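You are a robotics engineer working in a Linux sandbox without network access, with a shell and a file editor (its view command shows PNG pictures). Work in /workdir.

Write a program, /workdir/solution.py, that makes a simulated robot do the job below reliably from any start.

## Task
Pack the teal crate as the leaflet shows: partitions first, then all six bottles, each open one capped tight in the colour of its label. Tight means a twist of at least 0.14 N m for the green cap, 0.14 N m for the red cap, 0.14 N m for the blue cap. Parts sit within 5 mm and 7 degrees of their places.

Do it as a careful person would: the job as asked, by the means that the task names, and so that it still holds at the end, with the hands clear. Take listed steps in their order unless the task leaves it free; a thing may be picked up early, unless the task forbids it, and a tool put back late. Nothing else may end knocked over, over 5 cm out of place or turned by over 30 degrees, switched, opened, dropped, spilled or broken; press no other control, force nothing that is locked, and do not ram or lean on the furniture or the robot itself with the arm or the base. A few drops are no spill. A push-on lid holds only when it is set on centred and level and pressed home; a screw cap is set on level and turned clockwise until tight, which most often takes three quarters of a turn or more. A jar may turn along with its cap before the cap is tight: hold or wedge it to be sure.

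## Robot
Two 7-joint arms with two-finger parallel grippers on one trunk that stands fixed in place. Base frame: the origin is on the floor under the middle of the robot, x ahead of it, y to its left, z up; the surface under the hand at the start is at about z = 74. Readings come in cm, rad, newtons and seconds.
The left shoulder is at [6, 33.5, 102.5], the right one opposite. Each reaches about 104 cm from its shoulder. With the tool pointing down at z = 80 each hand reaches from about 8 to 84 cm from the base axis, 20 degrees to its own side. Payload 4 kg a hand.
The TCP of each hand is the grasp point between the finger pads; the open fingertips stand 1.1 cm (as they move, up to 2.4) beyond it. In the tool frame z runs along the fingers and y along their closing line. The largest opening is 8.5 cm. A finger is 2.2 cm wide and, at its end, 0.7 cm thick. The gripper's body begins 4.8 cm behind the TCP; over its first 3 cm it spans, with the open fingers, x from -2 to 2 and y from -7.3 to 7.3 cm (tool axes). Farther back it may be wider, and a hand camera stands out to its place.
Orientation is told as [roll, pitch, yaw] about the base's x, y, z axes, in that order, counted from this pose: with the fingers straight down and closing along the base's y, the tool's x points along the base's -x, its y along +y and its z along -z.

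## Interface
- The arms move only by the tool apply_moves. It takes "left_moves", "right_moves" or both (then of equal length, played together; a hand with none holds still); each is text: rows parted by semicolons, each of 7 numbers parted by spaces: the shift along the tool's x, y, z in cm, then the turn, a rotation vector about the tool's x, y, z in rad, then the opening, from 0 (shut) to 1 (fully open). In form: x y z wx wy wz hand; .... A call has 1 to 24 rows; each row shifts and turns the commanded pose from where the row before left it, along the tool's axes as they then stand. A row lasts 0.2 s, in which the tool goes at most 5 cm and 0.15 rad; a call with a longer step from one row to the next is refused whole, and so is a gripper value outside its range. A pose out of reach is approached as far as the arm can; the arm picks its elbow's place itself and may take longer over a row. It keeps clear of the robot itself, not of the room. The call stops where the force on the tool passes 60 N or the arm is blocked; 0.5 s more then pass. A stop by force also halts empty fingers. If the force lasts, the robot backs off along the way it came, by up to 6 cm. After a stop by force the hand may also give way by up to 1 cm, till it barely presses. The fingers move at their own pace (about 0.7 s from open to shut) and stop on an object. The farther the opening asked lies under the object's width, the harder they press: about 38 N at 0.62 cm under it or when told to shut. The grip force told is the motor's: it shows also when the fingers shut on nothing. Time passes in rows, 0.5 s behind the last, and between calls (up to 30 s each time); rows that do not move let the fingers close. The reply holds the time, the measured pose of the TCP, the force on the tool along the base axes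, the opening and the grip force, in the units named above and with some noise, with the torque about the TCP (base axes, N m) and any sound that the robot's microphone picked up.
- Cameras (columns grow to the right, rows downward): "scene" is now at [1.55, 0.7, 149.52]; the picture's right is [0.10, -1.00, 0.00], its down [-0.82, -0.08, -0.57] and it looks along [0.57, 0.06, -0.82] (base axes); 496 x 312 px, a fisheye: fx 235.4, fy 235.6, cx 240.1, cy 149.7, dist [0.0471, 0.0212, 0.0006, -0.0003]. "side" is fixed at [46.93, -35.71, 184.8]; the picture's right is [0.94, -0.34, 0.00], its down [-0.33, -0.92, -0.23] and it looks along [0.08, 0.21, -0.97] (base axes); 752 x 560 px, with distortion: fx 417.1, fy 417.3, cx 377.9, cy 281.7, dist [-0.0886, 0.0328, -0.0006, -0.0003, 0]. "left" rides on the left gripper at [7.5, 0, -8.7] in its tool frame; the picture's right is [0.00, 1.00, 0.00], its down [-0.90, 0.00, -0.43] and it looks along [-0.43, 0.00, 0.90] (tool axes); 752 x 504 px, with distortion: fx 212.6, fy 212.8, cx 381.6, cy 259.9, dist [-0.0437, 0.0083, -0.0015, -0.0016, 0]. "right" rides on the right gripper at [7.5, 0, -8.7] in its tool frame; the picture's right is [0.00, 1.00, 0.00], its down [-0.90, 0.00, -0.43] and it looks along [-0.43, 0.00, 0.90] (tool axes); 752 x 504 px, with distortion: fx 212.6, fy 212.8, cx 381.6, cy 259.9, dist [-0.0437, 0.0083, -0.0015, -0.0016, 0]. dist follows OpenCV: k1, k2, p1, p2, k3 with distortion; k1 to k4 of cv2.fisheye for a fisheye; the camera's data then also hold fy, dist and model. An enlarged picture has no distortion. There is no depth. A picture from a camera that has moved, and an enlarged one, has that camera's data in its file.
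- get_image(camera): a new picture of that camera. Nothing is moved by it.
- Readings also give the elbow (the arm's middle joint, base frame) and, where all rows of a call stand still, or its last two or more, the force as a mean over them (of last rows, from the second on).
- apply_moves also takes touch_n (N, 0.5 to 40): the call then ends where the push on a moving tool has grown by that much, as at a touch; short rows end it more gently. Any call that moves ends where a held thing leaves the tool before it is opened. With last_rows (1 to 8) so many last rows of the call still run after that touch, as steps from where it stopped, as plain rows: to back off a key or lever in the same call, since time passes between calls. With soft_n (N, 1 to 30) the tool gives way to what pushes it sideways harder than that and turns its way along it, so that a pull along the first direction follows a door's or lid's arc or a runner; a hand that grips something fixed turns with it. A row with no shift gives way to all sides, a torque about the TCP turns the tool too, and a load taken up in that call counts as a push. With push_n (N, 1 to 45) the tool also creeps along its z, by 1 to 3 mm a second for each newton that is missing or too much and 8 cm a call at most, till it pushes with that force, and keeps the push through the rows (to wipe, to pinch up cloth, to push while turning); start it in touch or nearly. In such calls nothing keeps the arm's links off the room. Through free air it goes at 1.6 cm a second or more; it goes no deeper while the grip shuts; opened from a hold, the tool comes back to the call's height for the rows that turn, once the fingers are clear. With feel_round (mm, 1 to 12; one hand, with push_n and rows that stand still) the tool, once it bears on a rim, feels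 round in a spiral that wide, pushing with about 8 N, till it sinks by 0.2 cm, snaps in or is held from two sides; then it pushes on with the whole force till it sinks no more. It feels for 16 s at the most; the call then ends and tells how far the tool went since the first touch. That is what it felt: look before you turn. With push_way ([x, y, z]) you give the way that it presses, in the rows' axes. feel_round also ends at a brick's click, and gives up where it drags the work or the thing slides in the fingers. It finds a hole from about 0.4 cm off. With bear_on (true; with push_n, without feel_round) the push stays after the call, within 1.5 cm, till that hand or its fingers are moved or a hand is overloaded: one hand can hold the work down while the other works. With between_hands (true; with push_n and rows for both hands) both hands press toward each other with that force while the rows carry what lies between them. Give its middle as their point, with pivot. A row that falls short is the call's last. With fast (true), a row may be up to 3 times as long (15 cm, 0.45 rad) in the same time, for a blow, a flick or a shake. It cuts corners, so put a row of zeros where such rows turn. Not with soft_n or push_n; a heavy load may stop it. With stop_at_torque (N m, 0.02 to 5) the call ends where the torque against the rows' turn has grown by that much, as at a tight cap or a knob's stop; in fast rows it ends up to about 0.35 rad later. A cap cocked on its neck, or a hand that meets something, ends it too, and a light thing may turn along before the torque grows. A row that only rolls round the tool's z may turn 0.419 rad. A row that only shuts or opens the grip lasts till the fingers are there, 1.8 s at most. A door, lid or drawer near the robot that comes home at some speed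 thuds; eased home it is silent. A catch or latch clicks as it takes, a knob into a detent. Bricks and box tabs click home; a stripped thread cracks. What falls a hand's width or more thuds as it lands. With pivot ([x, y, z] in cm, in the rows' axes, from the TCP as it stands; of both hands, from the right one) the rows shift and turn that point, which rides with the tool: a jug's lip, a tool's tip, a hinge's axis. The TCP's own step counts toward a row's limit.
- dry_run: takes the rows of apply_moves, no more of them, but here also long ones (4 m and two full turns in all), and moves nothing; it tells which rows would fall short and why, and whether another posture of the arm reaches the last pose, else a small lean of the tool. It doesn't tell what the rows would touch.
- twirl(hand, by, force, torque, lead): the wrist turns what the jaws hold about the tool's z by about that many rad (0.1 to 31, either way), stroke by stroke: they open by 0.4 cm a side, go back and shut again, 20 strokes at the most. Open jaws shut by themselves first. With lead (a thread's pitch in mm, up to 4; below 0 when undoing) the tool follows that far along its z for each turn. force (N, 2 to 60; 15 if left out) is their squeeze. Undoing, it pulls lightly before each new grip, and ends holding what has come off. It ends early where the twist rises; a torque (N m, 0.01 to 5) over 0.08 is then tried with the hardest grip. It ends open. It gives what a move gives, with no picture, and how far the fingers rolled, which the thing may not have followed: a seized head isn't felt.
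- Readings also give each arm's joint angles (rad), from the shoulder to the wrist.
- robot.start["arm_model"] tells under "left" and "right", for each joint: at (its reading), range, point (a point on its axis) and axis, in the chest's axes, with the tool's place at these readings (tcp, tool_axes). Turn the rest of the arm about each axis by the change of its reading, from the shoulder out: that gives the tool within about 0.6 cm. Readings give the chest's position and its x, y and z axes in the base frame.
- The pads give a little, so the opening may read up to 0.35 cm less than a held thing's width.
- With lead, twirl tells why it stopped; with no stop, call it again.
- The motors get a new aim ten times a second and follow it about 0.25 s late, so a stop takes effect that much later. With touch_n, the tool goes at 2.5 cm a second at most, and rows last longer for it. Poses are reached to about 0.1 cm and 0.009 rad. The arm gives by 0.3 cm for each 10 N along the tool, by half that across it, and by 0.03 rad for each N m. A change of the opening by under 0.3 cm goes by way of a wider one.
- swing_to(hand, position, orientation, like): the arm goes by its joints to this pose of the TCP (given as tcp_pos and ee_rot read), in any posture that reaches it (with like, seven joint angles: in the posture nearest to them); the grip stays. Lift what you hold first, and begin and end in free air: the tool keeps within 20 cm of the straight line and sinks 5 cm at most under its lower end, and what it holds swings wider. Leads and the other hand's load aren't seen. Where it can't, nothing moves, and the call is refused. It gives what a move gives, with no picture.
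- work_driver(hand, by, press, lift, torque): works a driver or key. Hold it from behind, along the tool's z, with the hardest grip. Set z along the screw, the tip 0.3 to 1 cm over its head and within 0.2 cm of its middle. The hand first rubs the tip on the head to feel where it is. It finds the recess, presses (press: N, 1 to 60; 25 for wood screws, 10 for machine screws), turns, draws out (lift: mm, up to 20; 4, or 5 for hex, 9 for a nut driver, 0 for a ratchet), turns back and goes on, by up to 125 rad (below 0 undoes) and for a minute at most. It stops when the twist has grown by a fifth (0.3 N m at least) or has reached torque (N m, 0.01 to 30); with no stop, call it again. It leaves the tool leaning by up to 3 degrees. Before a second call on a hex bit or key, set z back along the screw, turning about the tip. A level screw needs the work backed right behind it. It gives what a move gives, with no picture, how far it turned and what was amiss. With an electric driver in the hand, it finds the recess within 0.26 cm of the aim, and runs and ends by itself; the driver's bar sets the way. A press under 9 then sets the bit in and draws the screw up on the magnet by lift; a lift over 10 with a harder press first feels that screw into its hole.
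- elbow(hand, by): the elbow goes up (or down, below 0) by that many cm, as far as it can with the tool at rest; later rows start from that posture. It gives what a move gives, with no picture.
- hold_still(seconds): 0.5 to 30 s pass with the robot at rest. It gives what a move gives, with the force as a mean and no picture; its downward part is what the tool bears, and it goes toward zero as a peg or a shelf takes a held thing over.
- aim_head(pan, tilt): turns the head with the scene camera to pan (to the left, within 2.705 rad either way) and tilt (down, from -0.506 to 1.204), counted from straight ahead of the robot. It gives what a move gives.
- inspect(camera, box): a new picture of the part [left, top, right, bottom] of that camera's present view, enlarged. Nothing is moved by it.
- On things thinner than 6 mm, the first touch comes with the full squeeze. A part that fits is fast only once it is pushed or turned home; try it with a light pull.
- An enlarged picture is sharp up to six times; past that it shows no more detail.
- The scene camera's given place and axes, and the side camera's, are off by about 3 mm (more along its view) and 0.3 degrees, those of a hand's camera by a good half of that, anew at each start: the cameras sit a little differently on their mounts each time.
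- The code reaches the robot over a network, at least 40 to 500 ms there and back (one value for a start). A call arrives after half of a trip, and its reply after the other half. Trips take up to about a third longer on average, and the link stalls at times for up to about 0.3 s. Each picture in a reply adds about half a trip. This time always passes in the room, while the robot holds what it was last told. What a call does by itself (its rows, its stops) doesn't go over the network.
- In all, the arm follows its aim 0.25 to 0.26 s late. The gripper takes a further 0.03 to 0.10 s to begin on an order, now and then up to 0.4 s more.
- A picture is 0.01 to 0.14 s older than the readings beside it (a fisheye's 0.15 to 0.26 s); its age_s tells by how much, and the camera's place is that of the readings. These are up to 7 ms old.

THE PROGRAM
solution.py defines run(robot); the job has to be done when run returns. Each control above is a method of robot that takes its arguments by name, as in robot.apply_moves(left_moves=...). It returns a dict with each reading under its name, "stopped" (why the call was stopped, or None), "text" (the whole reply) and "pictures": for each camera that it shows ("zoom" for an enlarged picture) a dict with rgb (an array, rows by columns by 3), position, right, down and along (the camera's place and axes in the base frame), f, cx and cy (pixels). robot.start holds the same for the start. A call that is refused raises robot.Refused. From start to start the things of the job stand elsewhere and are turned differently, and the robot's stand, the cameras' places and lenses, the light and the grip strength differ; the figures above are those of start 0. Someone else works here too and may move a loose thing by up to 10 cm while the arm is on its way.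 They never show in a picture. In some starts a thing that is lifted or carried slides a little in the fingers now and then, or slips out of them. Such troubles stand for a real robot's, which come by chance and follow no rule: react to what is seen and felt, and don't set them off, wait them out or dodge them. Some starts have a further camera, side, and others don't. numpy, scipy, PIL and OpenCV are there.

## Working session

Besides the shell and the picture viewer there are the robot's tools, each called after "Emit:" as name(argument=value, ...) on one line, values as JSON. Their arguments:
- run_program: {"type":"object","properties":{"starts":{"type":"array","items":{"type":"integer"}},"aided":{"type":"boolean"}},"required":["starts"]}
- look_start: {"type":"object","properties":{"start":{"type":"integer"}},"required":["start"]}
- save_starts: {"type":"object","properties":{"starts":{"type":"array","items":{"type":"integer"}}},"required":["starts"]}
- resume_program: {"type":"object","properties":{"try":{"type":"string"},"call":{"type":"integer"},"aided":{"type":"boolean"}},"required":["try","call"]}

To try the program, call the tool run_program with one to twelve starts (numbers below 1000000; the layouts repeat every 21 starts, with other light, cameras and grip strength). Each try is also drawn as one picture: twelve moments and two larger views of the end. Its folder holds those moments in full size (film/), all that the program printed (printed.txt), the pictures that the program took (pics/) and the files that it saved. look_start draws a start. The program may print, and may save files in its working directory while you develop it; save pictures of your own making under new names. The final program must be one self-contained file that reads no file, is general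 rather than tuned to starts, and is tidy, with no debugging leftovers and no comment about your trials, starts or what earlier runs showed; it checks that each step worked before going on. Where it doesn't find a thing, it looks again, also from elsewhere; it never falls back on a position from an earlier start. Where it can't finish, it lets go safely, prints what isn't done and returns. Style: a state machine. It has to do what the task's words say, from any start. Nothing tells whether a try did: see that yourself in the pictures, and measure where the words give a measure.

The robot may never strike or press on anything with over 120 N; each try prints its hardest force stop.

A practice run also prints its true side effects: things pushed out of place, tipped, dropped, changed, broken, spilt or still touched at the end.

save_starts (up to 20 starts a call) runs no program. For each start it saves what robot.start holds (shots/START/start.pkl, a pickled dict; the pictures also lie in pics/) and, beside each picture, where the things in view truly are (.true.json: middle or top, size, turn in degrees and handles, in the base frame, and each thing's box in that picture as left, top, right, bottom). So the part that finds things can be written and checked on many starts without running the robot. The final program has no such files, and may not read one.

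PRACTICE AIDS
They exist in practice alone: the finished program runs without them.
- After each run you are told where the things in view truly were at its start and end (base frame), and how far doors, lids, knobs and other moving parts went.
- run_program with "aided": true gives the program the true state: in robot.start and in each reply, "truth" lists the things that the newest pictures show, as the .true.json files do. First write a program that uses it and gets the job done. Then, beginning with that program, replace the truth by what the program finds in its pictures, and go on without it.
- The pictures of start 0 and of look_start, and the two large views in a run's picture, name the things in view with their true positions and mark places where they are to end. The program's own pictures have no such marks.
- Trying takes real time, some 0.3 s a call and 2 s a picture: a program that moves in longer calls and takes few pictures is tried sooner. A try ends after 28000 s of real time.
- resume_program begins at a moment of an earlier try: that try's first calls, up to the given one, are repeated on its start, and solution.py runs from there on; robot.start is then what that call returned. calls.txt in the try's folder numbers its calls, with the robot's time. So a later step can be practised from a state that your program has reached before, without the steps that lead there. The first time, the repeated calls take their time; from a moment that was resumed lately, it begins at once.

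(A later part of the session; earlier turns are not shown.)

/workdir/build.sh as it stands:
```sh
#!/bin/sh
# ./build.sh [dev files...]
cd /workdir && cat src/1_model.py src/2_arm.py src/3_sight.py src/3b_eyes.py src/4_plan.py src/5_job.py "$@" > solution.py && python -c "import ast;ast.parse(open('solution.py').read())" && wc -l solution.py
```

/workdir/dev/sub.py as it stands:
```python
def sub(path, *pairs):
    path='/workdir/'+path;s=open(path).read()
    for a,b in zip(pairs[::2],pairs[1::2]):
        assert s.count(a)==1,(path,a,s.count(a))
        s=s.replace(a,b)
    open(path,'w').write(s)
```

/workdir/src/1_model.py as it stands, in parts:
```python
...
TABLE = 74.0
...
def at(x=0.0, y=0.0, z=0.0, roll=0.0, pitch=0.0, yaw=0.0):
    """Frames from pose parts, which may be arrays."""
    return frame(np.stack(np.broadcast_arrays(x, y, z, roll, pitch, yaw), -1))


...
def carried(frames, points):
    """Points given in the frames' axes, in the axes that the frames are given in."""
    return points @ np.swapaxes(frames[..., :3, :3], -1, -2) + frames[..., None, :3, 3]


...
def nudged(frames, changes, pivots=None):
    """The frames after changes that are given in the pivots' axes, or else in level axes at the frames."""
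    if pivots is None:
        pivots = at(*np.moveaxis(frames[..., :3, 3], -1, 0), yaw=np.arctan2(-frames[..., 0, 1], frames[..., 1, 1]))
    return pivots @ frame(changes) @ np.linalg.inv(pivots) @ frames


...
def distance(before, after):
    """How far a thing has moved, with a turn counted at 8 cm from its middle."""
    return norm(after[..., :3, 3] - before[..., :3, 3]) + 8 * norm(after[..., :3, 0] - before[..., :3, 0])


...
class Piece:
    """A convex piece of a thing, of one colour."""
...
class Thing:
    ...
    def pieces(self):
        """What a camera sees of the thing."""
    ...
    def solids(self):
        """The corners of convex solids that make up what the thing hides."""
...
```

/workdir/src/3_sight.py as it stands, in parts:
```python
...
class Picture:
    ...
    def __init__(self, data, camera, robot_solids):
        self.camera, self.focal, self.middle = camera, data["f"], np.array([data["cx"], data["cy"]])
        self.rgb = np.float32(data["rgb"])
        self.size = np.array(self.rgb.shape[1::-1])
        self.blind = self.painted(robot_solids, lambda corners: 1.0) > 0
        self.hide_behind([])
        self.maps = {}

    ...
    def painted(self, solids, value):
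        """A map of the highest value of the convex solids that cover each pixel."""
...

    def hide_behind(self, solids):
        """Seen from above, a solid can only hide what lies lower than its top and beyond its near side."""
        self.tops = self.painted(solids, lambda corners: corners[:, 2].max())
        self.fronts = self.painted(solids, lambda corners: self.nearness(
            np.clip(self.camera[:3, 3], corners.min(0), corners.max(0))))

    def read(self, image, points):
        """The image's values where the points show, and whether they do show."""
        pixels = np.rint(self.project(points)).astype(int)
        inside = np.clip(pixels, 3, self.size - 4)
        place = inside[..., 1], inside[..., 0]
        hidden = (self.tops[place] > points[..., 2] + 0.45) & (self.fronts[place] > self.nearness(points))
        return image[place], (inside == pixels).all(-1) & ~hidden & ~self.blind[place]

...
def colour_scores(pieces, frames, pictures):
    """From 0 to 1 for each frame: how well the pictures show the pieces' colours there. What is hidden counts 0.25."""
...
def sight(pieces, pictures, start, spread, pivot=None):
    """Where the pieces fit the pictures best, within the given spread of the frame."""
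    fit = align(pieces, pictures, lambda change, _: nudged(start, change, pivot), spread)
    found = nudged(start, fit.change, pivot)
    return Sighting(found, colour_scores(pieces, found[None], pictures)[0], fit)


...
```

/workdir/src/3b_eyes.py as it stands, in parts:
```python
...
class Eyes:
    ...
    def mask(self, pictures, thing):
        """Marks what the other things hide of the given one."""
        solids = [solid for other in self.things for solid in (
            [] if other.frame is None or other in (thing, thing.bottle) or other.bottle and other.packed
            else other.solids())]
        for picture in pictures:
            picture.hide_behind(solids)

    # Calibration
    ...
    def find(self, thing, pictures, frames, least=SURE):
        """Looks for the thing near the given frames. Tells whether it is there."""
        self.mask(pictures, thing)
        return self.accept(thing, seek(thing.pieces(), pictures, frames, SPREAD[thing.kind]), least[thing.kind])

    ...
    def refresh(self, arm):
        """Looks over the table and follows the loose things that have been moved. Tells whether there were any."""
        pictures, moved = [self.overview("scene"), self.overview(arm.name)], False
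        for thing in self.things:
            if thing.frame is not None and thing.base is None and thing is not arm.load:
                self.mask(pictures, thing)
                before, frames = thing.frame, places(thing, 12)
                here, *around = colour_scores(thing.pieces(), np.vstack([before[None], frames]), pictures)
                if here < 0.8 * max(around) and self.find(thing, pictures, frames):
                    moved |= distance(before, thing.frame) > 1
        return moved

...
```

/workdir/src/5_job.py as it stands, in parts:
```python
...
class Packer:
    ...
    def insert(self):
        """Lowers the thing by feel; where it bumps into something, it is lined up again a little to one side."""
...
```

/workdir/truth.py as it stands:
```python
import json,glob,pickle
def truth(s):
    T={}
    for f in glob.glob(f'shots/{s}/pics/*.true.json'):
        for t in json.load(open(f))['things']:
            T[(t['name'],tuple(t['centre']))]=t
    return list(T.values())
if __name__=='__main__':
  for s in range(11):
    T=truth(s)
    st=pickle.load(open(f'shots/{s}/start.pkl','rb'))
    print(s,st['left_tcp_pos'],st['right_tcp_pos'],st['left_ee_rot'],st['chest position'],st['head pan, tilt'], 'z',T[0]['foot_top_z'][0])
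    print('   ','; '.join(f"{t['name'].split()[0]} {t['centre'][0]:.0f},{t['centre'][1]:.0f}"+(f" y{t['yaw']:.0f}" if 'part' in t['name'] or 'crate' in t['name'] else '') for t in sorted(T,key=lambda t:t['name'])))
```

```bash
cd /workdir; cat dev/b_fallen.py dev/mk_fallen.py dev/w.py dev/sub.py dev/watch.py dev/drop.py dev/drop_data.py
```

```text
import sys;sys.path.insert(0,'/workdir/dev')
from w import *
E=pickle.load(open('/workdir/tmp/fallen.pkl','rb'))
kind=sys.argv[1];part=int(sys.argv[2]);R={}
for k,c in [(k,c) for k,c in enumerate(E) if c['name'].endswith(kind)][part::2]:
    e=c['near'][0];T=things_of(e);th=T[c['name']];th.frame=th.base=None;u=c['true']
    # other plates: known where they stand in the holder, and fallen ones by the earlier results
    for o in T.values():
        if o.kind=='plate' and o is not th and o.frame is None:
            cc=[t for t in e['seen'] if t['name']==TRUE_NAME.get(o.name,o.name) and norm(np.subtract(t['centre'],u['centre']))>0.5]
            for t in cc[:1]: o.frame=at(*t['centre'],yaw=np.radians(t['yaw']))@at(roll=np.radians(t['tilt']))@at(z=-3)
    far=[picture(x) for x in c['far']];near=[picture(x) for x in c['near']];mask(far+near,T,th);t0=time.process_time()
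    pts=grid(*(np.arange(*s,1.3) for s in WORKSPACE),TABLE+np.arange(0.4,11,1.3))
    a=seek_tumbled(th.pieces(),far,pts);mid=lambda F:carried(F,np.array([[0,0,th.height/2]]))[0];t1=time.process_time()
    r=3 if th.kind=='cap' else 7
    m=mid(a.frame) if norm(mid(a.frame)-u['centre'])<4 else np.array(u['centre'])
    b=seek_tumbled(th.pieces(),near,m+grid(*[np.linspace(-r,r,17)]*3))
    tilt=lambda F:np.degrees(np.arccos(np.clip(F[2,2],-1,1)))
    un=[unevenness(near,carried(F,th.plain_patch())) for F in (b.frame,b.frame@at(z=th.height,roll=np.pi))] if th.kind!='bottle' else [0,0]
    print(f"{k:2d} {th.name[:5]} z{u['centre'][2]-74:4.1f} tilt {u['tilt']:3d} | far {a.score:.2f}={a.colour:.2f}*{a.fit.quality:.2f} err {norm(mid(a.frame)-u['centre']):4.1f} t {tilt(a.frame):3.0f} | near {b.score:.2f}={b.colour:.2f}*{b.fit.quality:.2f} err {norm(mid(b.frame)-u['centre']):4.2f} t {tilt(b.frame):3.0f} un {un[0]:.2f} {un[1]:.2f} cpu {t1-t0:.0f}+{time.process_time()-t1:.0f}",flush=True)
    R[k]=(a.frame,b.frame)
pickle.dump(R,open(f'/workdir/tmp/b_fallen_{kind}{part}.pkl','wb'))
import sys,re;sys.path.insert(0,'/workdir/dev')
from w import *
out=[]
for d in sorted(glob.glob('/workdir/runs/020_*')):
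    run=os.path.basename(d);L=logs.load(run);G=collections.OrderedDict()
    for e in L:
        if e['tag'].startswith('fallen'): G.setdefault(e['name'],[]).append(e)
    txt=open(d+'/log.txt').read()
    for name,g in G.items():
        far=[e for e in g if e['tag']=='fallen_far'][:4];near=[e for e in g if e['tag']=='fallen_near'][:-2]
        m=re.search(r'DROP '+name+r' from \[(.*?)\].*?LIES (\{.*?\}) fresh',txt,re.S)
        if not m or not near: continue
        u=eval(m[2]);c=[t for t in near[-1]['seen'] if t['name']==u['name']];u=min(c,key=lambda t:norm(np.subtract(t['centre'],u['centre'])))
        out.append(dict(run=run,name=name,far=far,near=near,true=u,start=np.array(m[1].split(),float)))
pickle.dump(out,open('/workdir/tmp/fallen.pkl','wb'))
for kind in ('partition','bottle','cap'):
    S=[(k,c) for k,c in enumerate(out) if c['name'].endswith(kind)]
    logs.sheet([cv2.resize(logs.rgb(c['near'][0]),(300,200)) for k,c in S],f'/workdir/tmp/f_{kind}.png',6,1.0,[f"{k} {c['name'][:5]} h{c['start'][2]-74:.0f} z{c['true']['centre'][2]-74:.1f} t{c['true']['tilt']}" for k,c in S])
print(len(out),out[0]['true'])
"""Offline access to the pictures logged by watch.py."""
import sys;sys.path.insert(0,'/workdir/dev');sys.path.insert(0,'/workdir')
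import logs,time,copy,pickle,collections,glob,os
exec(''.join(open(f'/workdir/src/{f}.py').read() for f in('1_model','2_arm','3_sight','3b_eyes','4_plan')))
np.set_printoptions(precision=2,suppress=True,linewidth=170)
TRUE_NAME={"crate":"refill crate","first short partition":"short partition","second short partition":"short partition"}
def things_of(e):
    T=[Thing('leaflet','leaflet','paper'),Thing('crate','crate','teal')]+parts_list()+[Thing('partition holder','holder','wood')]
    D={t.name:t for t in T}
    for t in T: t.frame,b,t.capped=e['belief'][t.name][:3];t.base=b and D[b]
    return D
def true_item(e,thing,near=None):
    c=[t for t in e['seen'] if t['name']==TRUE_NAME.get(thing.name,thing.name)]
    near=thing.position if near is None else near
    return min(c,key=lambda t:norm(np.subtract(t['centre'],near)))
def true_of(e,thing,near=None):
    t=true_item(e,thing,near)
    F=at(*t['centre'][:2],t['centre'][2]-t['size'][2]/2,yaw=np.radians(t['yaw']))
    if thing.kind in('bottle','cap'): F=at(*F[:3,3])
    elif thing.frame is not None and F[:3,0]@thing.frame[:3,0]<0: F=F@at(yaw=np.pi)
    if abs(F[2,3]-74)<0.08: F[2,3]=74
    return F
def picture(e):
    d=dict(e['pic']);d['rgb']=logs.rgb(e)
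    p=Picture(d,e['cam'],e['solids']);p.raw=d['rgb'];p.rgb/=e['table'];return p
def mask(pics,T,thing):
    o=Eyes.__new__(Eyes);o.things=list(T.values());o.mask(pics,thing)
def draw(p,pieces,F,col=(255,0,255),im=None,r=10):
    im=p.raw.copy() if im is None else im
    P,o,c=p.contour(pieces,F)
    for u in p.project(carried(F,P)): cv2.circle(im,(int(u[0]*16),int(u[1]*16)),r,col,-1,cv2.LINE_AA,4)
    return im
def sub(path, *pairs):
    path='/workdir/'+path;s=open(path).read()
    for a,b in zip(pairs[::2],pairs[1::2]):
        assert s.count(a)==1,(path,a,s.count(a))
        s=s.replace(a,b)
    open(path,'w').write(s)


# ---- dev only: logging
import pickle, time, traceback
np.set_printoptions(precision=2, suppress=True, linewidth=200)
TRUE_NAME = {"crate": "refill crate", "first short partition": "short partition", "second short partition": "short partition"}
DEV = dict(state="", seen=[], n=0, packer=None, calls=0, T0=time.time(), truth=[])
def say(*a):
    with open("log.txt", "a") as f: print(*a, file=f)
def note(truth):
    if not truth: return
    DEV["truth"] = truth
    names = {t["name"] for t in truth}
    keep = [t for t in DEV["seen"] if t["name"] not in names or (t["name"] == "short partition" and sum(u["name"] == "short partition" for u in truth) < 2 and all(norm(np.subtract(t["centre"], u["centre"])) > 3 for u in truth if u["name"] == t["name"]))]
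    for t in truth:
        old = [u for u in DEV["seen"] if u["name"] == t["name"]]
        pk = DEV["packer"]
        if old and pk and TRUE_NAME.get(pk.thing.name, pk.thing.name) != t["name"] and min(norm(np.subtract(u["centre"], t["centre"])) for u in old) > 0.7:
            say("   TRUE MOVE", t["name"], [u["centre"] for u in old], "->", t["centre"], "tilt", t["tilt"], "yaw", t["yaw"])
    DEV["seen"] = keep + list(truth)
def versus(thing, F):
    c = [t for t in DEV["seen"] if t["name"] == TRUE_NAME.get(thing.name, thing.name)]
    if not c or thing.kind == "leaflet": return ""
    mid = lambda t: carried(F, np.array([[0, 0, t["size"][2] / 2]]))[0]
    t = min(c, key=lambda t: norm(np.subtract(t["centre"], mid(t))))
    s = f"err {mid(t) - t['centre']}"
    if not thing.round: s += f" yaw {(np.degrees(pose_of(F)[5]) - t['yaw'] + 90) % 180 - 90:.1f}"
    return s + (f" TILT {t['tilt']}" if t["tilt"] else "") + ("" if any(t is u for u in DEV["truth"]) else " (old)")
class Spy:
    def __init__(self, robot): self._r = robot; self.start = robot.start; self.Refused = robot.Refused; note(robot.start.get("truth"))
    def __getattr__(self, k):
        f = getattr(self._r, k)
        def g(**a):
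            r = f(**a); DEV["calls"] += 1
            if k in ("inspect", "get_image"): note(r.get("truth"))
            if r.get("stopped"): say("   stop:", DEV["calls"], str(r["stopped"])[:150])
            snd = [l for l in r.get("text", "").splitlines() if "sound" in l.lower() or "thud" in l.lower() or "crack" in l.lower()]
            if snd: say("   sound:", snd)
            if k == "inspect": DEV["zoom"] = r["pictures"]["zoom"]
            return r
        return g
def patch(cls, name):
    def deco(g):
        f = getattr(cls, name); setattr(cls, name, lambda self, *a, **k: g(f, self, *a, **k))
    return deco
@patch(Eyes, "picture")
def _(f, self, camera, points):
    p = f(self, camera, points); d = dict(DEV["zoom"]); d["rgb"] = cv2.imencode(".png", d["rgb"])[1]; pk = DEV["packer"]
    pickle.dump(dict(pic=d, n=DEV["n"], arm=camera, cam=p.camera, table=self.table_colours.get(camera, 170.0), tag=DEV["state"], name=pk.thing.name, solids=self.robot_solids(camera),
                     hands={a.name: (a.pose, a.width, a.load and a.load.name, a.hold) for a in pk.arms}, seen=list(DEV["seen"]), truth=DEV["truth"], time=pk.arm.readings["time_s"],
                     belief={t.name: (t.frame, t.base and t.base.name, t.capped) for t in self.things}), open("log.pkl", "ab"))
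    DEV["n"] += 1
    return p
@patch(Eyes, "accept")
def _(f, self, thing, seen, least):
    r = f(self, thing, seen, least)
    say(f"   see#{DEV['n'] - 1} {thing.name}: {'ok' if r else 'NO'} {seen.score:.2f}={seen.colour:.2f}*{seen.fit.quality:.2f} n{seen.fit.points}", pose_of(seen.frame)[[0, 1, 5]], versus(thing, seen.frame))
    return r
@patch(Eyes, "calibrate_hand")
def _(f, self, arm, pictures, crate):
    f(self, arm, pictures, crate); c = pose_of(self.corrections[arm.name]); say("   cal", arm.name, c[:3], np.degrees(c[3:]), versus(crate, crate.frame))
@patch(Eyes, "calibrate_head")
def _(f, self, crate):
    f(self, crate); say("   cal head", self.head_shift)
@patch(Eyes, "locate_mouth")
def _(f, self, arm, bottle):
    b = bottle.frame; r = f(self, arm, bottle); say(f"   mouth#{DEV['n'] - 1} moved", bottle.position - b[:3, 3], versus(bottle, bottle.frame)); return r
@patch(Eyes, "in_hand")
def _(f, self, arm, *a):
    h = f(self, arm, *a); hand = frame(arm.pose); pk = DEV["packer"]
    d = pose_of(h @ np.linalg.inv(pk.plan.hold))
    say(f"   inhand#{DEV['n'] - 1} vs plan {d[:3]} {np.degrees(d[4]):.1f} w {arm.width} plan:", versus(arm.load, hand @ np.linalg.inv(pk.plan.hold)), "seen:", versus(arm.load, hand @ np.linalg.inv(h)))
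    return h
@patch(Arm, "move")
def _(f, self, *poses, **k):
    r = f(self, *poses, **k)
    if r or "push_n" in k or "touch_n" in k: say(f"   move {'stopped' if r else 'done'} off {(self.pose - poses[-1])}", "F", self.reading("ft_force"), "T", self.reading("torque"), "w", self.width)
    return r
@patch(Arm, "wait")
def _(f, self, *a):
    f(self, *a)
    if DEV["state"] == "tighten": say("   twist", self.reading("torque"), self.reading("ft_force"), self.width, self.reading("gripper_force"), round(self.pose[5], 2))
def watch(name):
    @patch(Packer, name)
    def _(f, self):
        DEV["state"], DEV["packer"] = name, self; t0 = time.process_time()
        say(f"{self.arm.readings['time_s']:7.1f} c{DEV['calls']} {name} [{self.thing.name}] real {time.time() - DEV['T0']:.0f}")
        try: return f(self)
        except Trouble as e:
            say("   TROUBLE", e)
            if DEV.get("quit"): self.thing.failures = 99
            raise
        except Exception: say(traceback.format_exc()); print(traceback.format_exc()); self.thing.failures = 99; raise
        finally: say(f"     .. {self.arm.name} {self.arm.aim} cpu {time.process_time() - t0:.1f}")
for _n in "survey calibrate choose_side choose_part find_partitions approach grasp lift carry line_up insert screw release hold_bottle take_cap tighten let_go inspect_work recover look_in_crate finish regrasp set_down turn_over stand_up".split():
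    if hasattr(Packer, _n): watch(_n)
def run(robot):
    pickle.dump(dict(robot.start), open("start.pkl", "wb"))
    Packer(Spy(robot)).run()

# ---- dev only: opens the fingers on the way, to practise what follows a drop
DROP = dict(rows=None, done=set(), rng=None, want=lambda thing: True)
_call = Arm.call
def _drop_call(self, control, **a):
    key = f"{self.name}_moves"
    if control == "apply_moves" and self.load and DROP["rows"] is not None and key in a:
        rows = [r.split() for r in a[key].split(";")]
        k = 0 if DEV["state"] == "insert" else DROP["rows"]
        if k < len(rows):
            rows = rows[:k + 3] + [["0"] * 7] * 2
            for r in rows[k:]: r[6] = f"{(self.load.width + 1.2) / 8.5:.3f}"
            say("   DROP", self.load.name, "from", self.load.position, DEV["state"])
            DROP["rows"] = None; DROP["done"].add(self.load.name)
            _call(self, control, **{key: ";".join(" ".join(r) for r in rows[:24])}); _call(self, "hold_still", seconds=1.0)
            self.aim = self.pose; self.opening = self.width
            raise Trouble("dropped on purpose")
        DROP["rows"] -= len(rows)
    return _call(self, control, **a)
Arm.call = _drop_call
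@patch(Packer, "lift")
def _(f, self):
    rng = DROP["rng"] = DROP["rng"] or np.random.default_rng(int(1000 * self.crate.position[0]))
    DROP["rows"] = None
    if self.thing.name not in DROP["done"] and DROP["want"](self.thing):
        far = norm((self.seat()[:3, 3] - self.thing.position)[:2]) / 2
        DROP["rows"] = int(rng.uniform(4, 14 + far) if self.thing.kind == "plate" else rng.uniform(far, 16 + far))
    return f(self)

# ---- dev only: after each drop, takes pictures and goes on with the next part
def _choose(self):
    DROP["rows"] = None
    for self.thing in self.parts:
        t = self.thing
        if t.name in DROP["done"] or t.kind == "bottle" and not t.capped or t.failures > 1: continue
        if t.bottle: t.bottle = Thing("ghost", "bottle", "green", "cream", frame=self.crate.frame @ t.bottle.seat)
        if t.kind == "plate" and not t.base: return self.find_partitions
        return self.approach
    return None
Packer.choose_part = _choose
Packer.line_up = lambda self: (DEV.update(state="insert"), self.arm.go(lifted(self.arm.aim, -0.1)), self.recover)[-1]
def _recover(self):
    t = self.thing; DEV["state"] = "fallen_far"; DROP["rows"] = None
    say(f"{self.arm.readings['time_s']:7.1f} c{DEV['calls']} recover [{t.name}]")
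    self.free_hands()
    if t.name not in DROP["done"]: return self.choose_part
    last = t.position.copy(); t.frame = t.base = None
    for arm in self.arms: self.park(arm)
    self.eyes.head_views(); [self.eyes.overview(a.name) for a in self.arms]
    c = [u for u in DEV["seen"] if u["name"] == TRUE_NAME.get(t.name, t.name)]
    u = min(c, key=lambda u: norm(np.subtract(u["centre"], last)[:2])); say("   LIES", u, "fresh", any(u is v for v in DEV["truth"]))
    p = np.array(u["centre"])
    if p[2] > 70 and 38 < p[0] < 88:
        arm = self.arm = min(self.arms, key=lambda arm: norm(p - arm.shoulder)); DEV["state"] = "fallen_near"
        for turn in (0.9, 3.0, 5.2)[::-arm.side]:
            try: self.travel(arm, lookout(arm, p, turn, 25))
            except Trouble as e: say("   no view", e); continue
            self.eyes.picture(arm.name, p + grid(*[(-r, r) for r in [4 if t.kind == "cap" else 9] * 3]))
    self.eyes.refresh(self.arm)
    return self.choose_part
Packer.recover = _recover
```

```bash
cd /workdir; cat dev/b_close.py dev/b_close2.py dev/b_survey.py; cat dev/fake.py; ls runs | tail -30; ls -la tmp | head -60
```

```text
import sys;sys.path.insert(0,'/workdir/dev')
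from w import *
E=pickle.load(open('/workdir/tmp/close.pkl','rb'))
part=int(sys.argv[1]);step=int(sys.argv[2])
rng=np.random.default_rng(1)
class O(Eyes):
    def __init__(s,T,p): s.things=list(T.values());s.p=p
    def picture(s,*a): return s.p
    def accept(s,thing,seen,least): s.seen=seen;return Eyes.accept(s,thing,seen,least)
class A: name='left'
R=[]
for k,e in list(enumerate(E))[part::step]:
    T=things_of(e);th=T[e['name']]
    if th.frame is None: continue
    try: F=true_of(e,th)
    except ValueError: continue
    if norm(F[:3,3]-th.position)>1.2 or true_item(e,th)['tilt']>3: continue
    p=picture(e);o=O(T,p);F0=th.frame
    for d in ((0,1.0,2.0,4.0,6.5) if th.base is None else (0,0.7)):
        a=rng.uniform(0,TURN);th.frame=at(d*np.cos(a),d*np.sin(a))@F0
        if th.bottle and th.packed: th.bottle.frame=at(*th.position[:2],th.bottle.position[2])
        ok=o.locate(A,th);err=norm((o.seen.frame[:3,3]-F[:3,3])[:2])
        R.append((k,e['run'],e['n'],e['tag'],th.name,th.packed,d,ok,err,o.seen.score,o.seen.colour,o.seen.fit.quality))
pickle.dump(R,open(f'/workdir/tmp/b_close{part}.pkl','wb'))
import pickle,numpy as np,collections
R=sum([pickle.load(open(f'/workdir/tmp/b_close{p}.pkl','rb')) for p in (0,1)],[])
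G=collections.defaultdict(list)
for r in R: G[(r[4][-3:],r[5],r[6])].append(r)
for k in sorted(G):
    g=G[k];good=[r for r in g if r[8]<0.4];bad=[r for r in g if r[8]>=0.4]
    print(k,len(g),'right',sum(r[7] for r in good),'missed',sum(not r[7] for r in g),'WRONG',sum(r[7] for r in bad),'| good scores',np.round(np.percentile([r[9] for r in good],[0,5,50]),3) if good else '','err',np.round(np.percentile([r[8] for r in good],[50,95,100]),2) if good else '','bad',np.round(sorted([r[9] for r in bad])[-4:],3))
for r in R:
    if r[6]==0 and (not r[7] or r[8]>0.25): print(r[:5],np.round(r[7:],2))
import sys;sys.path.insert(0,'/workdir/dev')
from w import *
E=pickle.load(open('/workdir/tmp/survey.pkl','rb'))
class O(Eyes):
    def __init__(s,T): s.things=list(T.values())
    def accept(s,thing,seen,least): s.seen=seen;return Eyes.accept(s,thing,seen,least)
for run,L in E[int(sys.argv[1])::2]:
    T=things_of(L[0]);o=O(T);P=[picture(e) for e in L];row=[]
    for th in T.values():
        if th.round: th.frame=None
    for th in T.values():
        if not th.round: continue
        F=true_of(L[-1],th,np.zeros(3));fr=places(th)
        o.find(th,P,fr[norm(fr[:,:3,3]-F[:3,3])>5],collections.defaultdict(lambda:9));wrong=o.seen.score if norm(o.seen.frame[:3,3]-F[:3,3])>1 else 0
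        o.find(th,P,fr);err=norm(o.seen.frame[:3,3]-F[:3,3])
        row.append(f"{th.name[:3]} {100*o.seen.score:2.0f}/{100*wrong:2.0f}{'!' if err>0.5 else ' '}")
    print(run[-9:],' '.join(row),flush=True)
"""Kinematic stand-in for the robot with perfect eyes: checks the flow and the planner."""
import sys, pickle, time, copy, traceback, os
sys.path.insert(0, '/workdir')
exec(''.join(open(f'/workdir/src/{f}.py').read() for f in ('1_model', '2_arm', '3_sight', '3b_eyes', '4_plan', '5_job')))
from truth import truth
np.set_printoptions(precision=2, suppress=True, linewidth=170)
VERB = int(os.environ.get('V', 0))

def world(s):
    T = truth(s); parts = parts_list()
    crate = Thing('crate', 'crate', 'teal'); holder = Thing('partition holder', 'holder', 'wood'); leaf = Thing('leaflet', 'leaflet', 'paper')
    fr = lambda t: at(*t['centre'][:2], t['foot_top_z'][0], yaw=np.radians(t['yaw']))
    g = lambda n: [t for t in T if t['name'] == n]
    crate.frame = fr(g('refill crate')[0]); holder.frame = fr(g('partition holder')[0])
    sh = sorted(g('short partition'), key=lambda t: t['centre'][0])
    for p in parts:
        p.frame = fr(sh.pop(0) if 'short' in p.name else g(p.name)[0])
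        if p.round: p.frame = at(*p.position)
    return [leaf, crate] + parts + [holder]

def random_world(seed):
    r = np.random.default_rng(seed); parts = parts_list()
    crate = Thing('crate', 'crate', 'teal', frame=at(r.uniform(54, 70), r.uniform(-23, 5), 74, yaw=r.uniform(0, TURN)))
    holder = Thing('partition holder', 'holder', 'wood', frame=at(r.uniform(63, 78), r.uniform(17, 36), 74, yaw=r.uniform(0, TURN)))
    leaf = Thing('leaflet', 'leaflet', 'paper')
    for p, y in zip(parts[:3], r.permutation(GROOVES)): p.frame = holder.frame @ at(r.uniform(-1, 1) * (8.0 - p.length / 2), y, GROOVE_FLOOR)
    placed = [crate, holder]
    for p in parts[3:]:
        while True:
            xy = (r.uniform(43, 85), r.uniform(-55, 49)) if p.kind == 'bottle' else (r.uniform(44, 80), r.uniform(-57, 4))
            if min(norm(np.subtract(xy, (6, s * 33.5))) for s in (1, -1)) > (80 if p.kind == 'bottle' else 78): continue
            if all(norm(q.position[:2] - xy) > 8 if q.round else norm(q.skin()[:, :2] - xy).min() > 5.5 for q in placed): break
        p.frame = at(*xy, 74); placed.append(p)
    return [leaf, crate] + parts + [holder]

class Fake:
    class Refused(Exception): pass
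    def __init__(self, s, W):
        self.start = pickle.load(open(f'/workdir/shots/{s}/start.pkl', 'rb')); self.W = W
        self.A = {h: Arm(None, h, dict(self.start)) for h in ('left', 'right')}
        self.q = {h: a.joints for h, a in self.A.items()}; self.F = {h: frame(a.pose) for h, a in self.A.items()}
        self.w = {h: 8.5 for h in self.A}; self.held = {h: None for h in self.A}; self.t = 0; self.calls = 0; self.warned = set(); self.twist = 0
        self.slips = {}; self.lifted = 0
    def reply(self, stopped=None):
        self.calls += 1; r = dict(stopped=stopped, time_s=round(self.t, 1))
        for h in self.A:
            p = pose_of(self.F[h])
            r.update({f'{h}_tcp_pos': p[:3], f'{h}_ee_rot': p[3:], f'{h}_grip_width': self.w[h], f'{h}_joint angles': self.q[h], f'{h}_torque': [0, 0, self.twist], f'{h}_ft_force': [0, 0, 0]})
        return r
    def warn(self, *k):
        if k[:3] not in self.warned: self.warned.add(k[:3]); print('   WARN', *k, 't', round(self.t), STATE[0])
    def check(self, h):
        held = self.held[h] and self.held[h][0]
        for t in self.W:
            if t.frame is None or t is held: continue
            if clearance(pose_of(self.F[h])[None], self.w[h], t.skin())[0] < -0.15 and not any(o and o[0] is t for o in self.held.values()): self.warn('hand hits', h, t.name, pose_of(self.F[h]), self.w[h])
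            if held and not self.held[h][2] and t.kind not in ('plate',) and not (held.kind == 'plate' and t.kind in ('holder', 'crate')) and t is not self.true(held.bottle):
                if norm(held.skin()[:, None] - t.skin()).min() < 0.35 and not (norm((held.position - self.W[1].position)[:2]) < 7): self.warn('load hits', held.name, t.name, held.position)
    def true(self, thing): return thing and next(t for t in self.W if t.name == thing.name)
    def floor(self, t):
        if t.kind == 'cap' and any(b.kind == 'bottle' and norm((b.position - t.position)[:2]) < 1 for b in self.W): return 74.5 + 13.1
        for b, z in ((self.W[1], 74.5), (self.W[-1], 74.6)):
            l = carried(np.linalg.inv(b.frame), t.position[None])[0]
            if abs(l[0]) < 8 and abs(l[1]) < 5.3: return z
        return 74.0
    def fingers(self, h, opening):
        held = self.held[h]
        if held and opening < held[3]: return
        if held:
            self.held[h] = None; t = held[0]
            if not held[2] and t.position[2] > self.floor(t) + 0.4: self.warn('let go high', t.name, round(t.position[2] - self.floor(t), 1))
        self.w[h] = opening
        for t in self.W:
            if t.kind not in ('plate', 'bottle', 'cap'): continue
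            l = carried(np.linalg.inv(t.frame) @ self.F[h], np.array([[0, 0, -1.4]]))[0]
            if t.kind == 'plate': ok = abs(l[1]) < 0.5 and abs(l[0]) < t.length / 2 and 3 < l[2] < 6.2
            elif t.kind == 'cap': ok = norm(l[:2]) < 1.0 and 0 < l[2] < 2.2
            else: ok = norm(l[:2]) < 1.0 and 10 < l[2] < 14.5 and not any(c.kind == 'cap' and norm(c.position - t.position - (0, 0, 13)) < 1 and l[2] > 12 for c in self.W)
            side = t.kind == 'bottle' and l[2] < 12
            width = 3.4 if side else t.width
            if ok and opening < width:
                self.w[h] = width; fixed = side or t.kind == 'cap' and t.position[2] > 86
                self.held[h] = (t, np.linalg.inv(self.F[h]) @ t.frame, fixed, width); self.lifted = self.t
    def apply_moves(self, left_moves=None, right_moves=None, touch_n=None, push_n=None, push_way=None):
        h = 'left' if left_moves else 'right'; a = self.A[h]
        rows = np.array([[float(v) for v in r.split()] for r in (left_moves or right_moves).split(';')])
        if len(rows) > 24 or norm(rows[:, :3]).max() > 5 or norm(rows[:, 3:6]).max() > 0.15 or rows[:, 6].max() > 1 or rows[:, 6].min() < 0: raise self.Refused(str(rows))
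        self.t += 0.9
        for r in rows:
            S = np.eye(4); S[:3, 3] = r[:3] * a.TO_TOOL; S[:3, :3] = Rotation.from_rotvec(r[3:6] * a.TO_TOOL).as_matrix()
            G = self.F[h] @ S; q = self.q[h][None]
            for _ in range(4): q, miss = a.follow(q, G[None])
            room = np.minimum(q[0] - a.limits[:, 0], a.limits[:, 1] - q[0])
            if miss[0] > 0.3 or room.min() < 0: self.warn('cannot follow', h, STATE[0], pose_of(G), miss, room)
            self.q[h], self.F[h] = q[0], G; self.t += 0.2 if not touch_n else max(0.2, norm(r[:3]) / 2.5)
            self.fingers(h, r[6] * 8.5); held = self.held[h]
            if held and not held[2]:
                t = held[0]; t.frame = G @ held[1]
                if t.position[2] < self.floor(t) - 0.02:
                    if not touch_n: self.warn('presses', t.name, STATE[0], t.position)
                    self.F[h] = at(z=self.floor(t) - t.position[2]) @ G; t.frame = self.F[h] @ held[1]
                    if t.kind == 'cap' and t.position[2] > 86: self.held[h] = (t, held[1], True, held[3]); t.frame = at(*t.position[:2], 87.2)
                    return self.reply('touch')
                if self.slips.get(t.name) and t.position[2] > self.floor(t) + 2 and self.t > self.lifted + self.slips[t.name][0]:
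                    self.slips[t.name].pop(0); self.held[h] = None; self.w[h] = 0; print('   SLIP', t.name, t.position)
                    t.frame = at(*t.position[:2], self.floor(t), yaw=pose_of(t.frame)[5]); return self.reply('left the tool')
            self.twist = self.twist + 0.1 if STATE[0] == 'tighten' and held else 0
            self.check(h)
        return self.reply()
    def swing_to(self, hand, position, orientation, like):
        a = self.A[hand]; G = frame([*position, *orientation]); q = np.array(like)[None]
        for _ in range(8): q, miss = a.follow(q, G[None])
        if miss[0] > 0.3: raise self.Refused('no posture')
        self.t += 1 + 2.5 * abs(q[0] - self.q[hand]).max()
        other = 'left' if hand == 'right' else 'right'
        for qq in np.linspace(self.q[hand], q[0], 12):
            self.F[hand] = a.chain(qq[None])[0][0]; self.check(hand)
            if norm(a.links(qq)[:, None] - self.A[other].links(self.q[other])).min() < 11: self.warn('arms close', hand, STATE[0])
        self.q[hand], self.F[hand] = q[0], G
        return self.reply()
    def hold_still(self, seconds): self.t += seconds + 0.4; return self.reply()
    def aim_head(self, **k): return self.reply()
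    def get_image(self, camera): return dict(self.reply(), pictures=self.start['pictures'])

STATE = ['']
class Eyes(Eyes):
    shots = 0
    def picture(self, camera, points): self.box(camera, points); self.robot.t += 0.6; self.shots += 1; return None
    def mask(self, pictures, thing): pass
    def calibrate_hand(self, *a): pass
    def calibrate_head(self, *a): pass
    def see(self, thing, reach):
        t = self.robot.true(thing)
        if t.frame is None or thing.frame is not None and norm(t.position - thing.position) > reach: return False
        F = at(*t.position) if t.round else t.frame
        if not t.round and thing.frame is not None and F[:3, 0] @ thing.frame[:3, 0] < 0: F = F @ at(yaw=np.pi)
        self.put(thing, F); return True
    def find(self, thing, pictures, frames, least=None):
        t = self.robot.true(thing)
        return t.frame is not None and norm(frames[:, :3, 3] - t.position).min() < 2 and self.see(thing, 999)
    def find_plates(self, pictures, holder):
        for p in self.things:
            if p.kind == 'plate' and not p.packed: p.frame = p.base = None; self.see(p, 999); p.base = holder
    def locate(self, arm, thing): self.picture(arm.name, thing.surroundings(3)); return self.see(thing, 3)
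    def locate_mouth(self, arm, bottle): self.picture(arm.name, bottle.surroundings(3)); self.see(bottle, 3)
    def refresh(self, arm):
        self.overview('scene'); self.overview(arm.name); moved = False
        for t in self.things:
            if t.frame is not None and t.base is None and t is not arm.load:
                b = t.frame; self.see(t, 13); moved |= distance(b, t.frame) > 1
        return moved
    def in_hand(self, arm, hold): self.picture(arm.name, arm.load.surroundings(1.5)); return hold

def trace(name):
    f = getattr(Packer, name)
    def g(self):
        STATE[0] = name; t0 = time.process_time()
        try: r = f(self)
        except Trouble: raise
        except Exception: traceback.print_exc(); raise SystemExit
        dt = time.process_time() - t0; CPU[name] = CPU.get(name, 0) + dt
        if VERB: print(f'{self.arm.robot.t:7.1f} {name:14s} {self.thing.name:22s} {self.arm.name[0]} cpu {dt:.1f}', self.arm.aim)
        return r
    setattr(Packer, name, g)
CPU = {}
for n in 'survey calibrate choose_side choose_part find_partitions approach grasp lift carry line_up insert screw release hold_bottle take_cap tighten let_go inspect_work recover look_in_crate'.split(): trace(n)

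if __name__ == '__main__':
    for s in map(int, sys.argv[1:]):
        W = world(s) if s < 100 else random_world(s)
        R = Fake(s if s < 100 else s % 11, W); print('START', s, pose_of(W[1].frame)[[0, 1, 5]], pose_of(W[-1].frame)[[0, 1, 5]]); CPU.clear()
        if os.environ.get('SLIP'): R.slips = {'ketchup bottle': [4, 8], 'red cap': [6]}
        P = Packer(R); P.run(); print('  t', round(R.t), 'calls', R.calls, 'pics', P.eyes.shots, 'cpu', {k: round(v) for k, v in CPU.items() if v > 2})
017_start25
017_start26
017_start27
017_start28
017_start29
017_start30
017_start31
018_start0
018_start1
018_start3
018_start4
019_start63
019_start64
019_start65
019_start66
019_start67
019_start68
019_start69
019_start70
019_start71
019_start72
019_start73
020_start84
020_start85
020_start86
020_start87
020_start88
020_start89
020_start90
020_start91
total 428492
drwxr-xr-x  2 agent agent      4096 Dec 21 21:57 .
drwxr-xr-x 12 agent agent      4096 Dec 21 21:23 ..
-rw-r--r--  1 agent agent    389819 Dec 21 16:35 004_0.png
-rw-r--r--  1 agent agent    355752 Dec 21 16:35 004_1.png
-rw-r--r--  1 agent agent    376389 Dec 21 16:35 004_2.png
-rw-r--r--  1 agent agent    404697 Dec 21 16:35 004_3.png
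-rw-r--r--  1 agent agent    365950 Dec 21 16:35 004_4.png
-rw-r--r--  1 agent agent    369995 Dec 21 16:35 004_5.png
-rw-r--r--  1 agent agent    364638 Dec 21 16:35 004_6.png
-rw-r--r--  1 agent agent    371503 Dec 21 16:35 005_0.png
-rw-r--r--  1 agent agent    334694 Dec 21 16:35 005_1.png
-rw-r--r--  1 agent agent    375549 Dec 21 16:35 005_10.png
-rw-r--r--  1 agent agent    334630 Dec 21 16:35 005_2.png
-rw-r--r--  1 agent agent    414793 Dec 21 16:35 005_3.png
-rw-r--r--  1 agent agent    390740 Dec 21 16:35 005_4.png
-rw-r--r--  1 agent agent    361239 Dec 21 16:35 005_5.png
-rw-r--r--  1 agent agent    351237 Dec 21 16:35 005_6.png
-rw-r--r--  1 agent agent    355859 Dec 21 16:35 005_7.png
-rw-r--r--  1 agent agent    349795 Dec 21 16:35 005_8.png
-rw-r--r--  1 agent agent    365390 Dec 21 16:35 005_9.png
-rw-r--r--  1 agent agent    382331 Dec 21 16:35 007_0.png
-rw-r--r--  1 agent agent    398573 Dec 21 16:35 007_1.png
-rw-r--r--  1 agent agent    422467 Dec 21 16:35 007_2.png
-rw-r--r--  1 agent agent    353371 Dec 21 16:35 007_3.png
-rw-r--r--  1 agent agent    384654 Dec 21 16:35 007_4.png
-rw-r--r--  1 agent agent    388680 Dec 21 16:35 007_5.png
-rw-r--r--  1 agent agent    402525 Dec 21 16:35 007_6.png
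-rw-r--r--  1 agent agent   1216210 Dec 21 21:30 a.png
-rw-r--r--  1 agent agent      1051 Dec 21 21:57 a.py
-rw-r--r--  1 agent agent      3622 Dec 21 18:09 a.txt
-rw-r--r--  1 agent agent   2076376 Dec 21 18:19 b.png
-rw-r--r--  1 agent agent      2298 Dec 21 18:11 b.txt
-rw-r--r--  1 agent agent     45786 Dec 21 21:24 b_close0.pkl
-rw-r--r--  1 agent agent     45322 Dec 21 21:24 b_close1.pkl
-rw-r--r--  1 agent agent    536685 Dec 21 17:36 c.png
-rw-r--r--  1 agent agent      4917 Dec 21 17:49 cal.pkl
-rw-r--r--  1 agent agent 199906216 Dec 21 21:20 close.pkl
-rw-r--r--  1 agent agent      2745 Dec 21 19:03 d1.txt
-rw-r--r--  1 agent agent      2922 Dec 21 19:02 d10.txt
-rw-r--r--  1 agent agent      2054 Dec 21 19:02 d4.txt
-rw-r--r--  1 agent agent   2058451 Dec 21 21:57 f_bottle.png
-rw-r--r--  1 agent agent   1466231 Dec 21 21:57 f_cap.png
-rw-r--r--  1 agent agent   2035787 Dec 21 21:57 f_partition.png
-rw-r--r--  1 agent agent      5586 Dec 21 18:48 fake1.txt
-rw-r--r--  1 agent agent      9611 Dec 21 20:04 fake2.txt
-rw-r--r--  1 agent agent 193762763 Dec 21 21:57 fallen.pkl
-rw-r--r--  1 agent agent   2076993 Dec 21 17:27 m.png
-rw-r--r--  1 agent agent  24035344 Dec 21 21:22 survey.pkl
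```

```bash
cd /workdir; cat > tmp/e1.py <<'EOF'
import sys;sys.path.insert(0,'/workdir/dev')
from sub import sub
sub('src/3_sight.py',
'''        self.hide_behind([])
''','''        self.hide_behind([], [])
''',
'''    def hide_behind(self, solids):
        """Seen from above, a solid can only hide what lies lower than its top and beyond its near side."""
''','''    def hide_behind(self, solids, lookalikes):
        """Seen from above, a solid hides what lies lower than its top and beyond its near side.

        Where a look-alike shows, nothing can be told.
        """
        self.unclear = self.blind | (self.painted(lookalikes, lambda corners: 1.0) > 0)
''',
'''& ~hidden & ~self.blind[place]''','''& ~hidden & ~self.unclear[place]''')
open('/workdir/src/3_sight.py','a').write('''

def seek_tumbled(pieces, pictures, points):
    """Like seek, for a thing that lies any way round with its first piece near one of the points."""
    random = np.random.default_rng(0)
    corners = np.vstack([piece.corners for piece in pieces])
    middle = at(*(corners.min(0) + corners.max(0)) / 2)
    unit = np.array([1, 1, 1, 0.25, 0.25, 0.25])

    def on_table(frames):
        frames[:, 2, 3] += np.maximum(TABLE - carried(frames, corners[::5] if len(corners) > 8 else corners)[..., 2].min(1), 0)
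        return frames

    glow = colour_scores([Piece(pieces[0].colour, None, np.zeros((1, 3)))], at(*points.T), pictures)
    frames = at(*np.repeat(points[np.argsort(-glow)[:250]], 40, 0).T)
    frames[:, :3, :3] = Rotation.random(len(frames), random).as_matrix()
    frames = on_table(frames @ at(*-pieces[0].corners.mean(0)))
    scores, sightings = colour_scores(pieces, frames, pictures), []
    for _ in range(7):
        start = frames[scores.argmax()]
        scores[distance(frames, start) < 8] = -1
        for share in np.geomspace(1.3, 0.3, 6):
            changes = np.vstack([np.zeros(6), share * unit * random.normal(size=(150, 6))])
            near = on_table(nudged(start, changes, start @ middle))
            start = near[colour_scores(pieces, near, pictures).argmax()]
        for share in (0.5, 0.2):
            seen = sight(pieces, pictures, start, share * unit, start @ middle)
            start = seen.frame
        sightings.append(seen)
    return max(sightings, key=lambda sighting: sighting.score)


def unevenness(pictures, points):
    """How much the brightness varies among the points."""
    spreads = []
    for picture in pictures:
        colours, shown = picture.read(picture.rgb, points)
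        if shown.mean() > 0.5:
            bright = colours[shown].mean(1)
            spreads.append(bright.std() / bright.mean())
    return np.median(spreads) if spreads else 0.0
''')
sub('src/3b_eyes.py',
'''        solids = [solid for other in self.things for solid in (
            [] if other.frame is None or other in (thing, thing.bottle) or other.bottle and other.packed
            else other.solids())]
        for picture in pictures:
            picture.hide_behind(solids)
''','''        solids, lookalikes = [], []
        for other in self.things:
            if other.frame is None or other is thing or other.bottle and other.packed:
                continue
            if other is not thing.bottle or not thing.packed:
                (lookalikes if other.colour == thing.colour else solids).extend(other.solids())
        for picture in pictures:
            picture.hide_behind(solids, lookalikes)
''',
'''            if thing.frame is not None and thing.base is None and thing is not arm.load:
''','''            loose = thing.frame is not None and thing.base is None and thing is not arm.load
            if loose and thing.upright and thing.kind != "plate":
''',
'''                if here < 0.8 * max(around) and self.find(thing, pictures, frames):
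''','''                gone = here < 0.8 * max(around) and (thing.kind != "cap" or here < 0.2)
                if gone and self.find(thing, pictures, frames):
''')
EOF
python tmp/e1.py; ./build.sh; (OMP_NUM_THREADS=1 timeout 550 python dev/b_fallen.py partition 0 > tmp/a.txt 2>&1 &  OMP_NUM_THREADS=1 timeout 550 python dev/b_fallen.py partition 1 > tmp/b.txt 2>&1; wait); cat tmp/a.txt tmp/b.txt | sort -n
```

```text
1802 solution.py
 0 long  z 0.1 tilt  90 | far 0.20=0.98*0.20 err 65.3 t  15 | near 0.52=0.92*0.56 err 0.63 t 104 un 0.21 0.02 cpu 1+1
 1 first z 3.6 tilt   5 | far 0.27=0.89*0.30 err  1.4 t  38 | near 0.65=0.80*0.81 err 0.10 t 175 un 0.19 0.07 cpu 1+1
 2 secon z 3.6 tilt   0 | far 0.35=0.82*0.42 err  1.4 t 148 | near 0.48=0.67*0.71 err 0.11 t   0 un 0.05 0.19 cpu 1+1
 9 long  z 3.9 tilt  44 | far 0.04=0.92*0.04 err 47.9 t  32 | near 0.19=0.62*0.31 err 1.59 t  17 un 0.05 0.02 cpu 1+1
10 secon z 0.1 tilt  90 | far 0.57=0.93*0.61 err  0.3 t  92 | near 0.72=0.98*0.73 err 0.09 t  90 un 0.17 0.01 cpu 1+1
16 long  z 5.0 tilt   0 | far 0.20=0.84*0.24 err  1.3 t 114 | near 0.76=0.98*0.78 err 0.12 t 180 un 0.22 0.08 cpu 1+1
17 first z 3.6 tilt   0 | far 0.15=0.79*0.19 err 41.8 t  42 | near 0.76=0.98*0.77 err 7.22 t 118 un 0.01 0.36 cpu 1+1
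18 secon z 5.3 tilt  23 | far 0.23=0.79*0.29 err 43.6 t  43 | near 0.27=0.76*0.35 err 1.89 t  89 un 0.12 0.02 cpu 1+1
24 long  z 1.7 tilt  95 | far 0.26=0.90*0.29 err  4.9 t  94 | near 0.19=0.84*0.23 err 2.59 t 178 un 0.02 0.02 cpu 1+1
25 first z 3.6 tilt   4 | far 0.04=0.98*0.04 err 50.1 t  95 | near 0.49=0.67*0.74 err 0.07 t 176 un 0.27 0.10 cpu 1+1
26 secon z 0.1 tilt  90 | far 0.18=0.98*0.19 err 66.4 t  13 | near 0.71=0.98*0.72 err 0.02 t  89 un 0.01 0.16 cpu 1+1
32 long  z 4.7 tilt  99 | far 0.68=0.84*0.81 err  0.3 t  99 | near 0.19=0.92*0.21 err 3.08 t  64 un 0.02 0.01 cpu 1+1
33 first z 3.6 tilt   6 | far 0.29=0.87*0.33 err  2.2 t 146 | near 0.54=0.73*0.73 err 0.09 t   7 un 0.06 0.30 cpu 1+1
34 secon z 3.6 tilt   0 | far 0.27=0.83*0.33 err  1.9 t 161 | near 0.43=0.86*0.50 err 3.74 t 167 un 0.21 0.10 cpu 1+1
41 long  z 3.6 tilt   3 | far 0.32=0.81*0.40 err  1.3 t  32 | near 0.52=0.79*0.66 err 0.03 t   3 un 0.12 0.31 cpu 1+1
42 first z 3.6 tilt   0 | far 0.61=0.94*0.65 err  9.1 t  88 | near 0.32=0.94*0.34 err 7.11 t  92 un 0.01 0.01 cpu 1+1
43 secon z 3.6 tilt   0 | far 0.42=0.84*0.50 err  0.6 t 172 | near 0.43=0.65*0.66 err 0.05 t   1 un 0.08 0.23 cpu 1+1
49 long  z 2.9 tilt  15 | far 0.58=0.83*0.70 err  0.2 t 165 | near 0.75=0.96*0.78 err 0.09 t 165 un 0.27 0.06 cpu 1+1
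50 first z 3.6 tilt   0 | far 0.34=0.83*0.41 err  2.4 t  72 | near 0.42=0.81*0.52 err 1.19 t   1 un 0.10 0.25 cpu 1+1
51 secon z 3.8 tilt 132 | far 0.37=0.87*0.42 err  1.1 t 100 | near 0.82=0.98*0.84 err 0.03 t 131 un 0.05 0.44 cpu 1+1
57 long  z 3.6 tilt   6 | far 0.30=0.86*0.35 err  1.8 t 106 | near 0.54=0.77*0.70 err 0.03 t   6 un 0.14 0.29 cpu 1+1
58 first z 6.1 tilt  48 | far 0.19=0.75*0.25 err  1.9 t 135 | near 0.42=0.63*0.66 err 0.16 t 133 un 0.06 0.24 cpu 1+1
59 secon z 3.0 tilt   0 | far 0.34=0.89*0.38 err  1.2 t  24 | near 0.55=0.74*0.75 err 0.10 t 180 un 0.23 0.12 cpu 1+1
```

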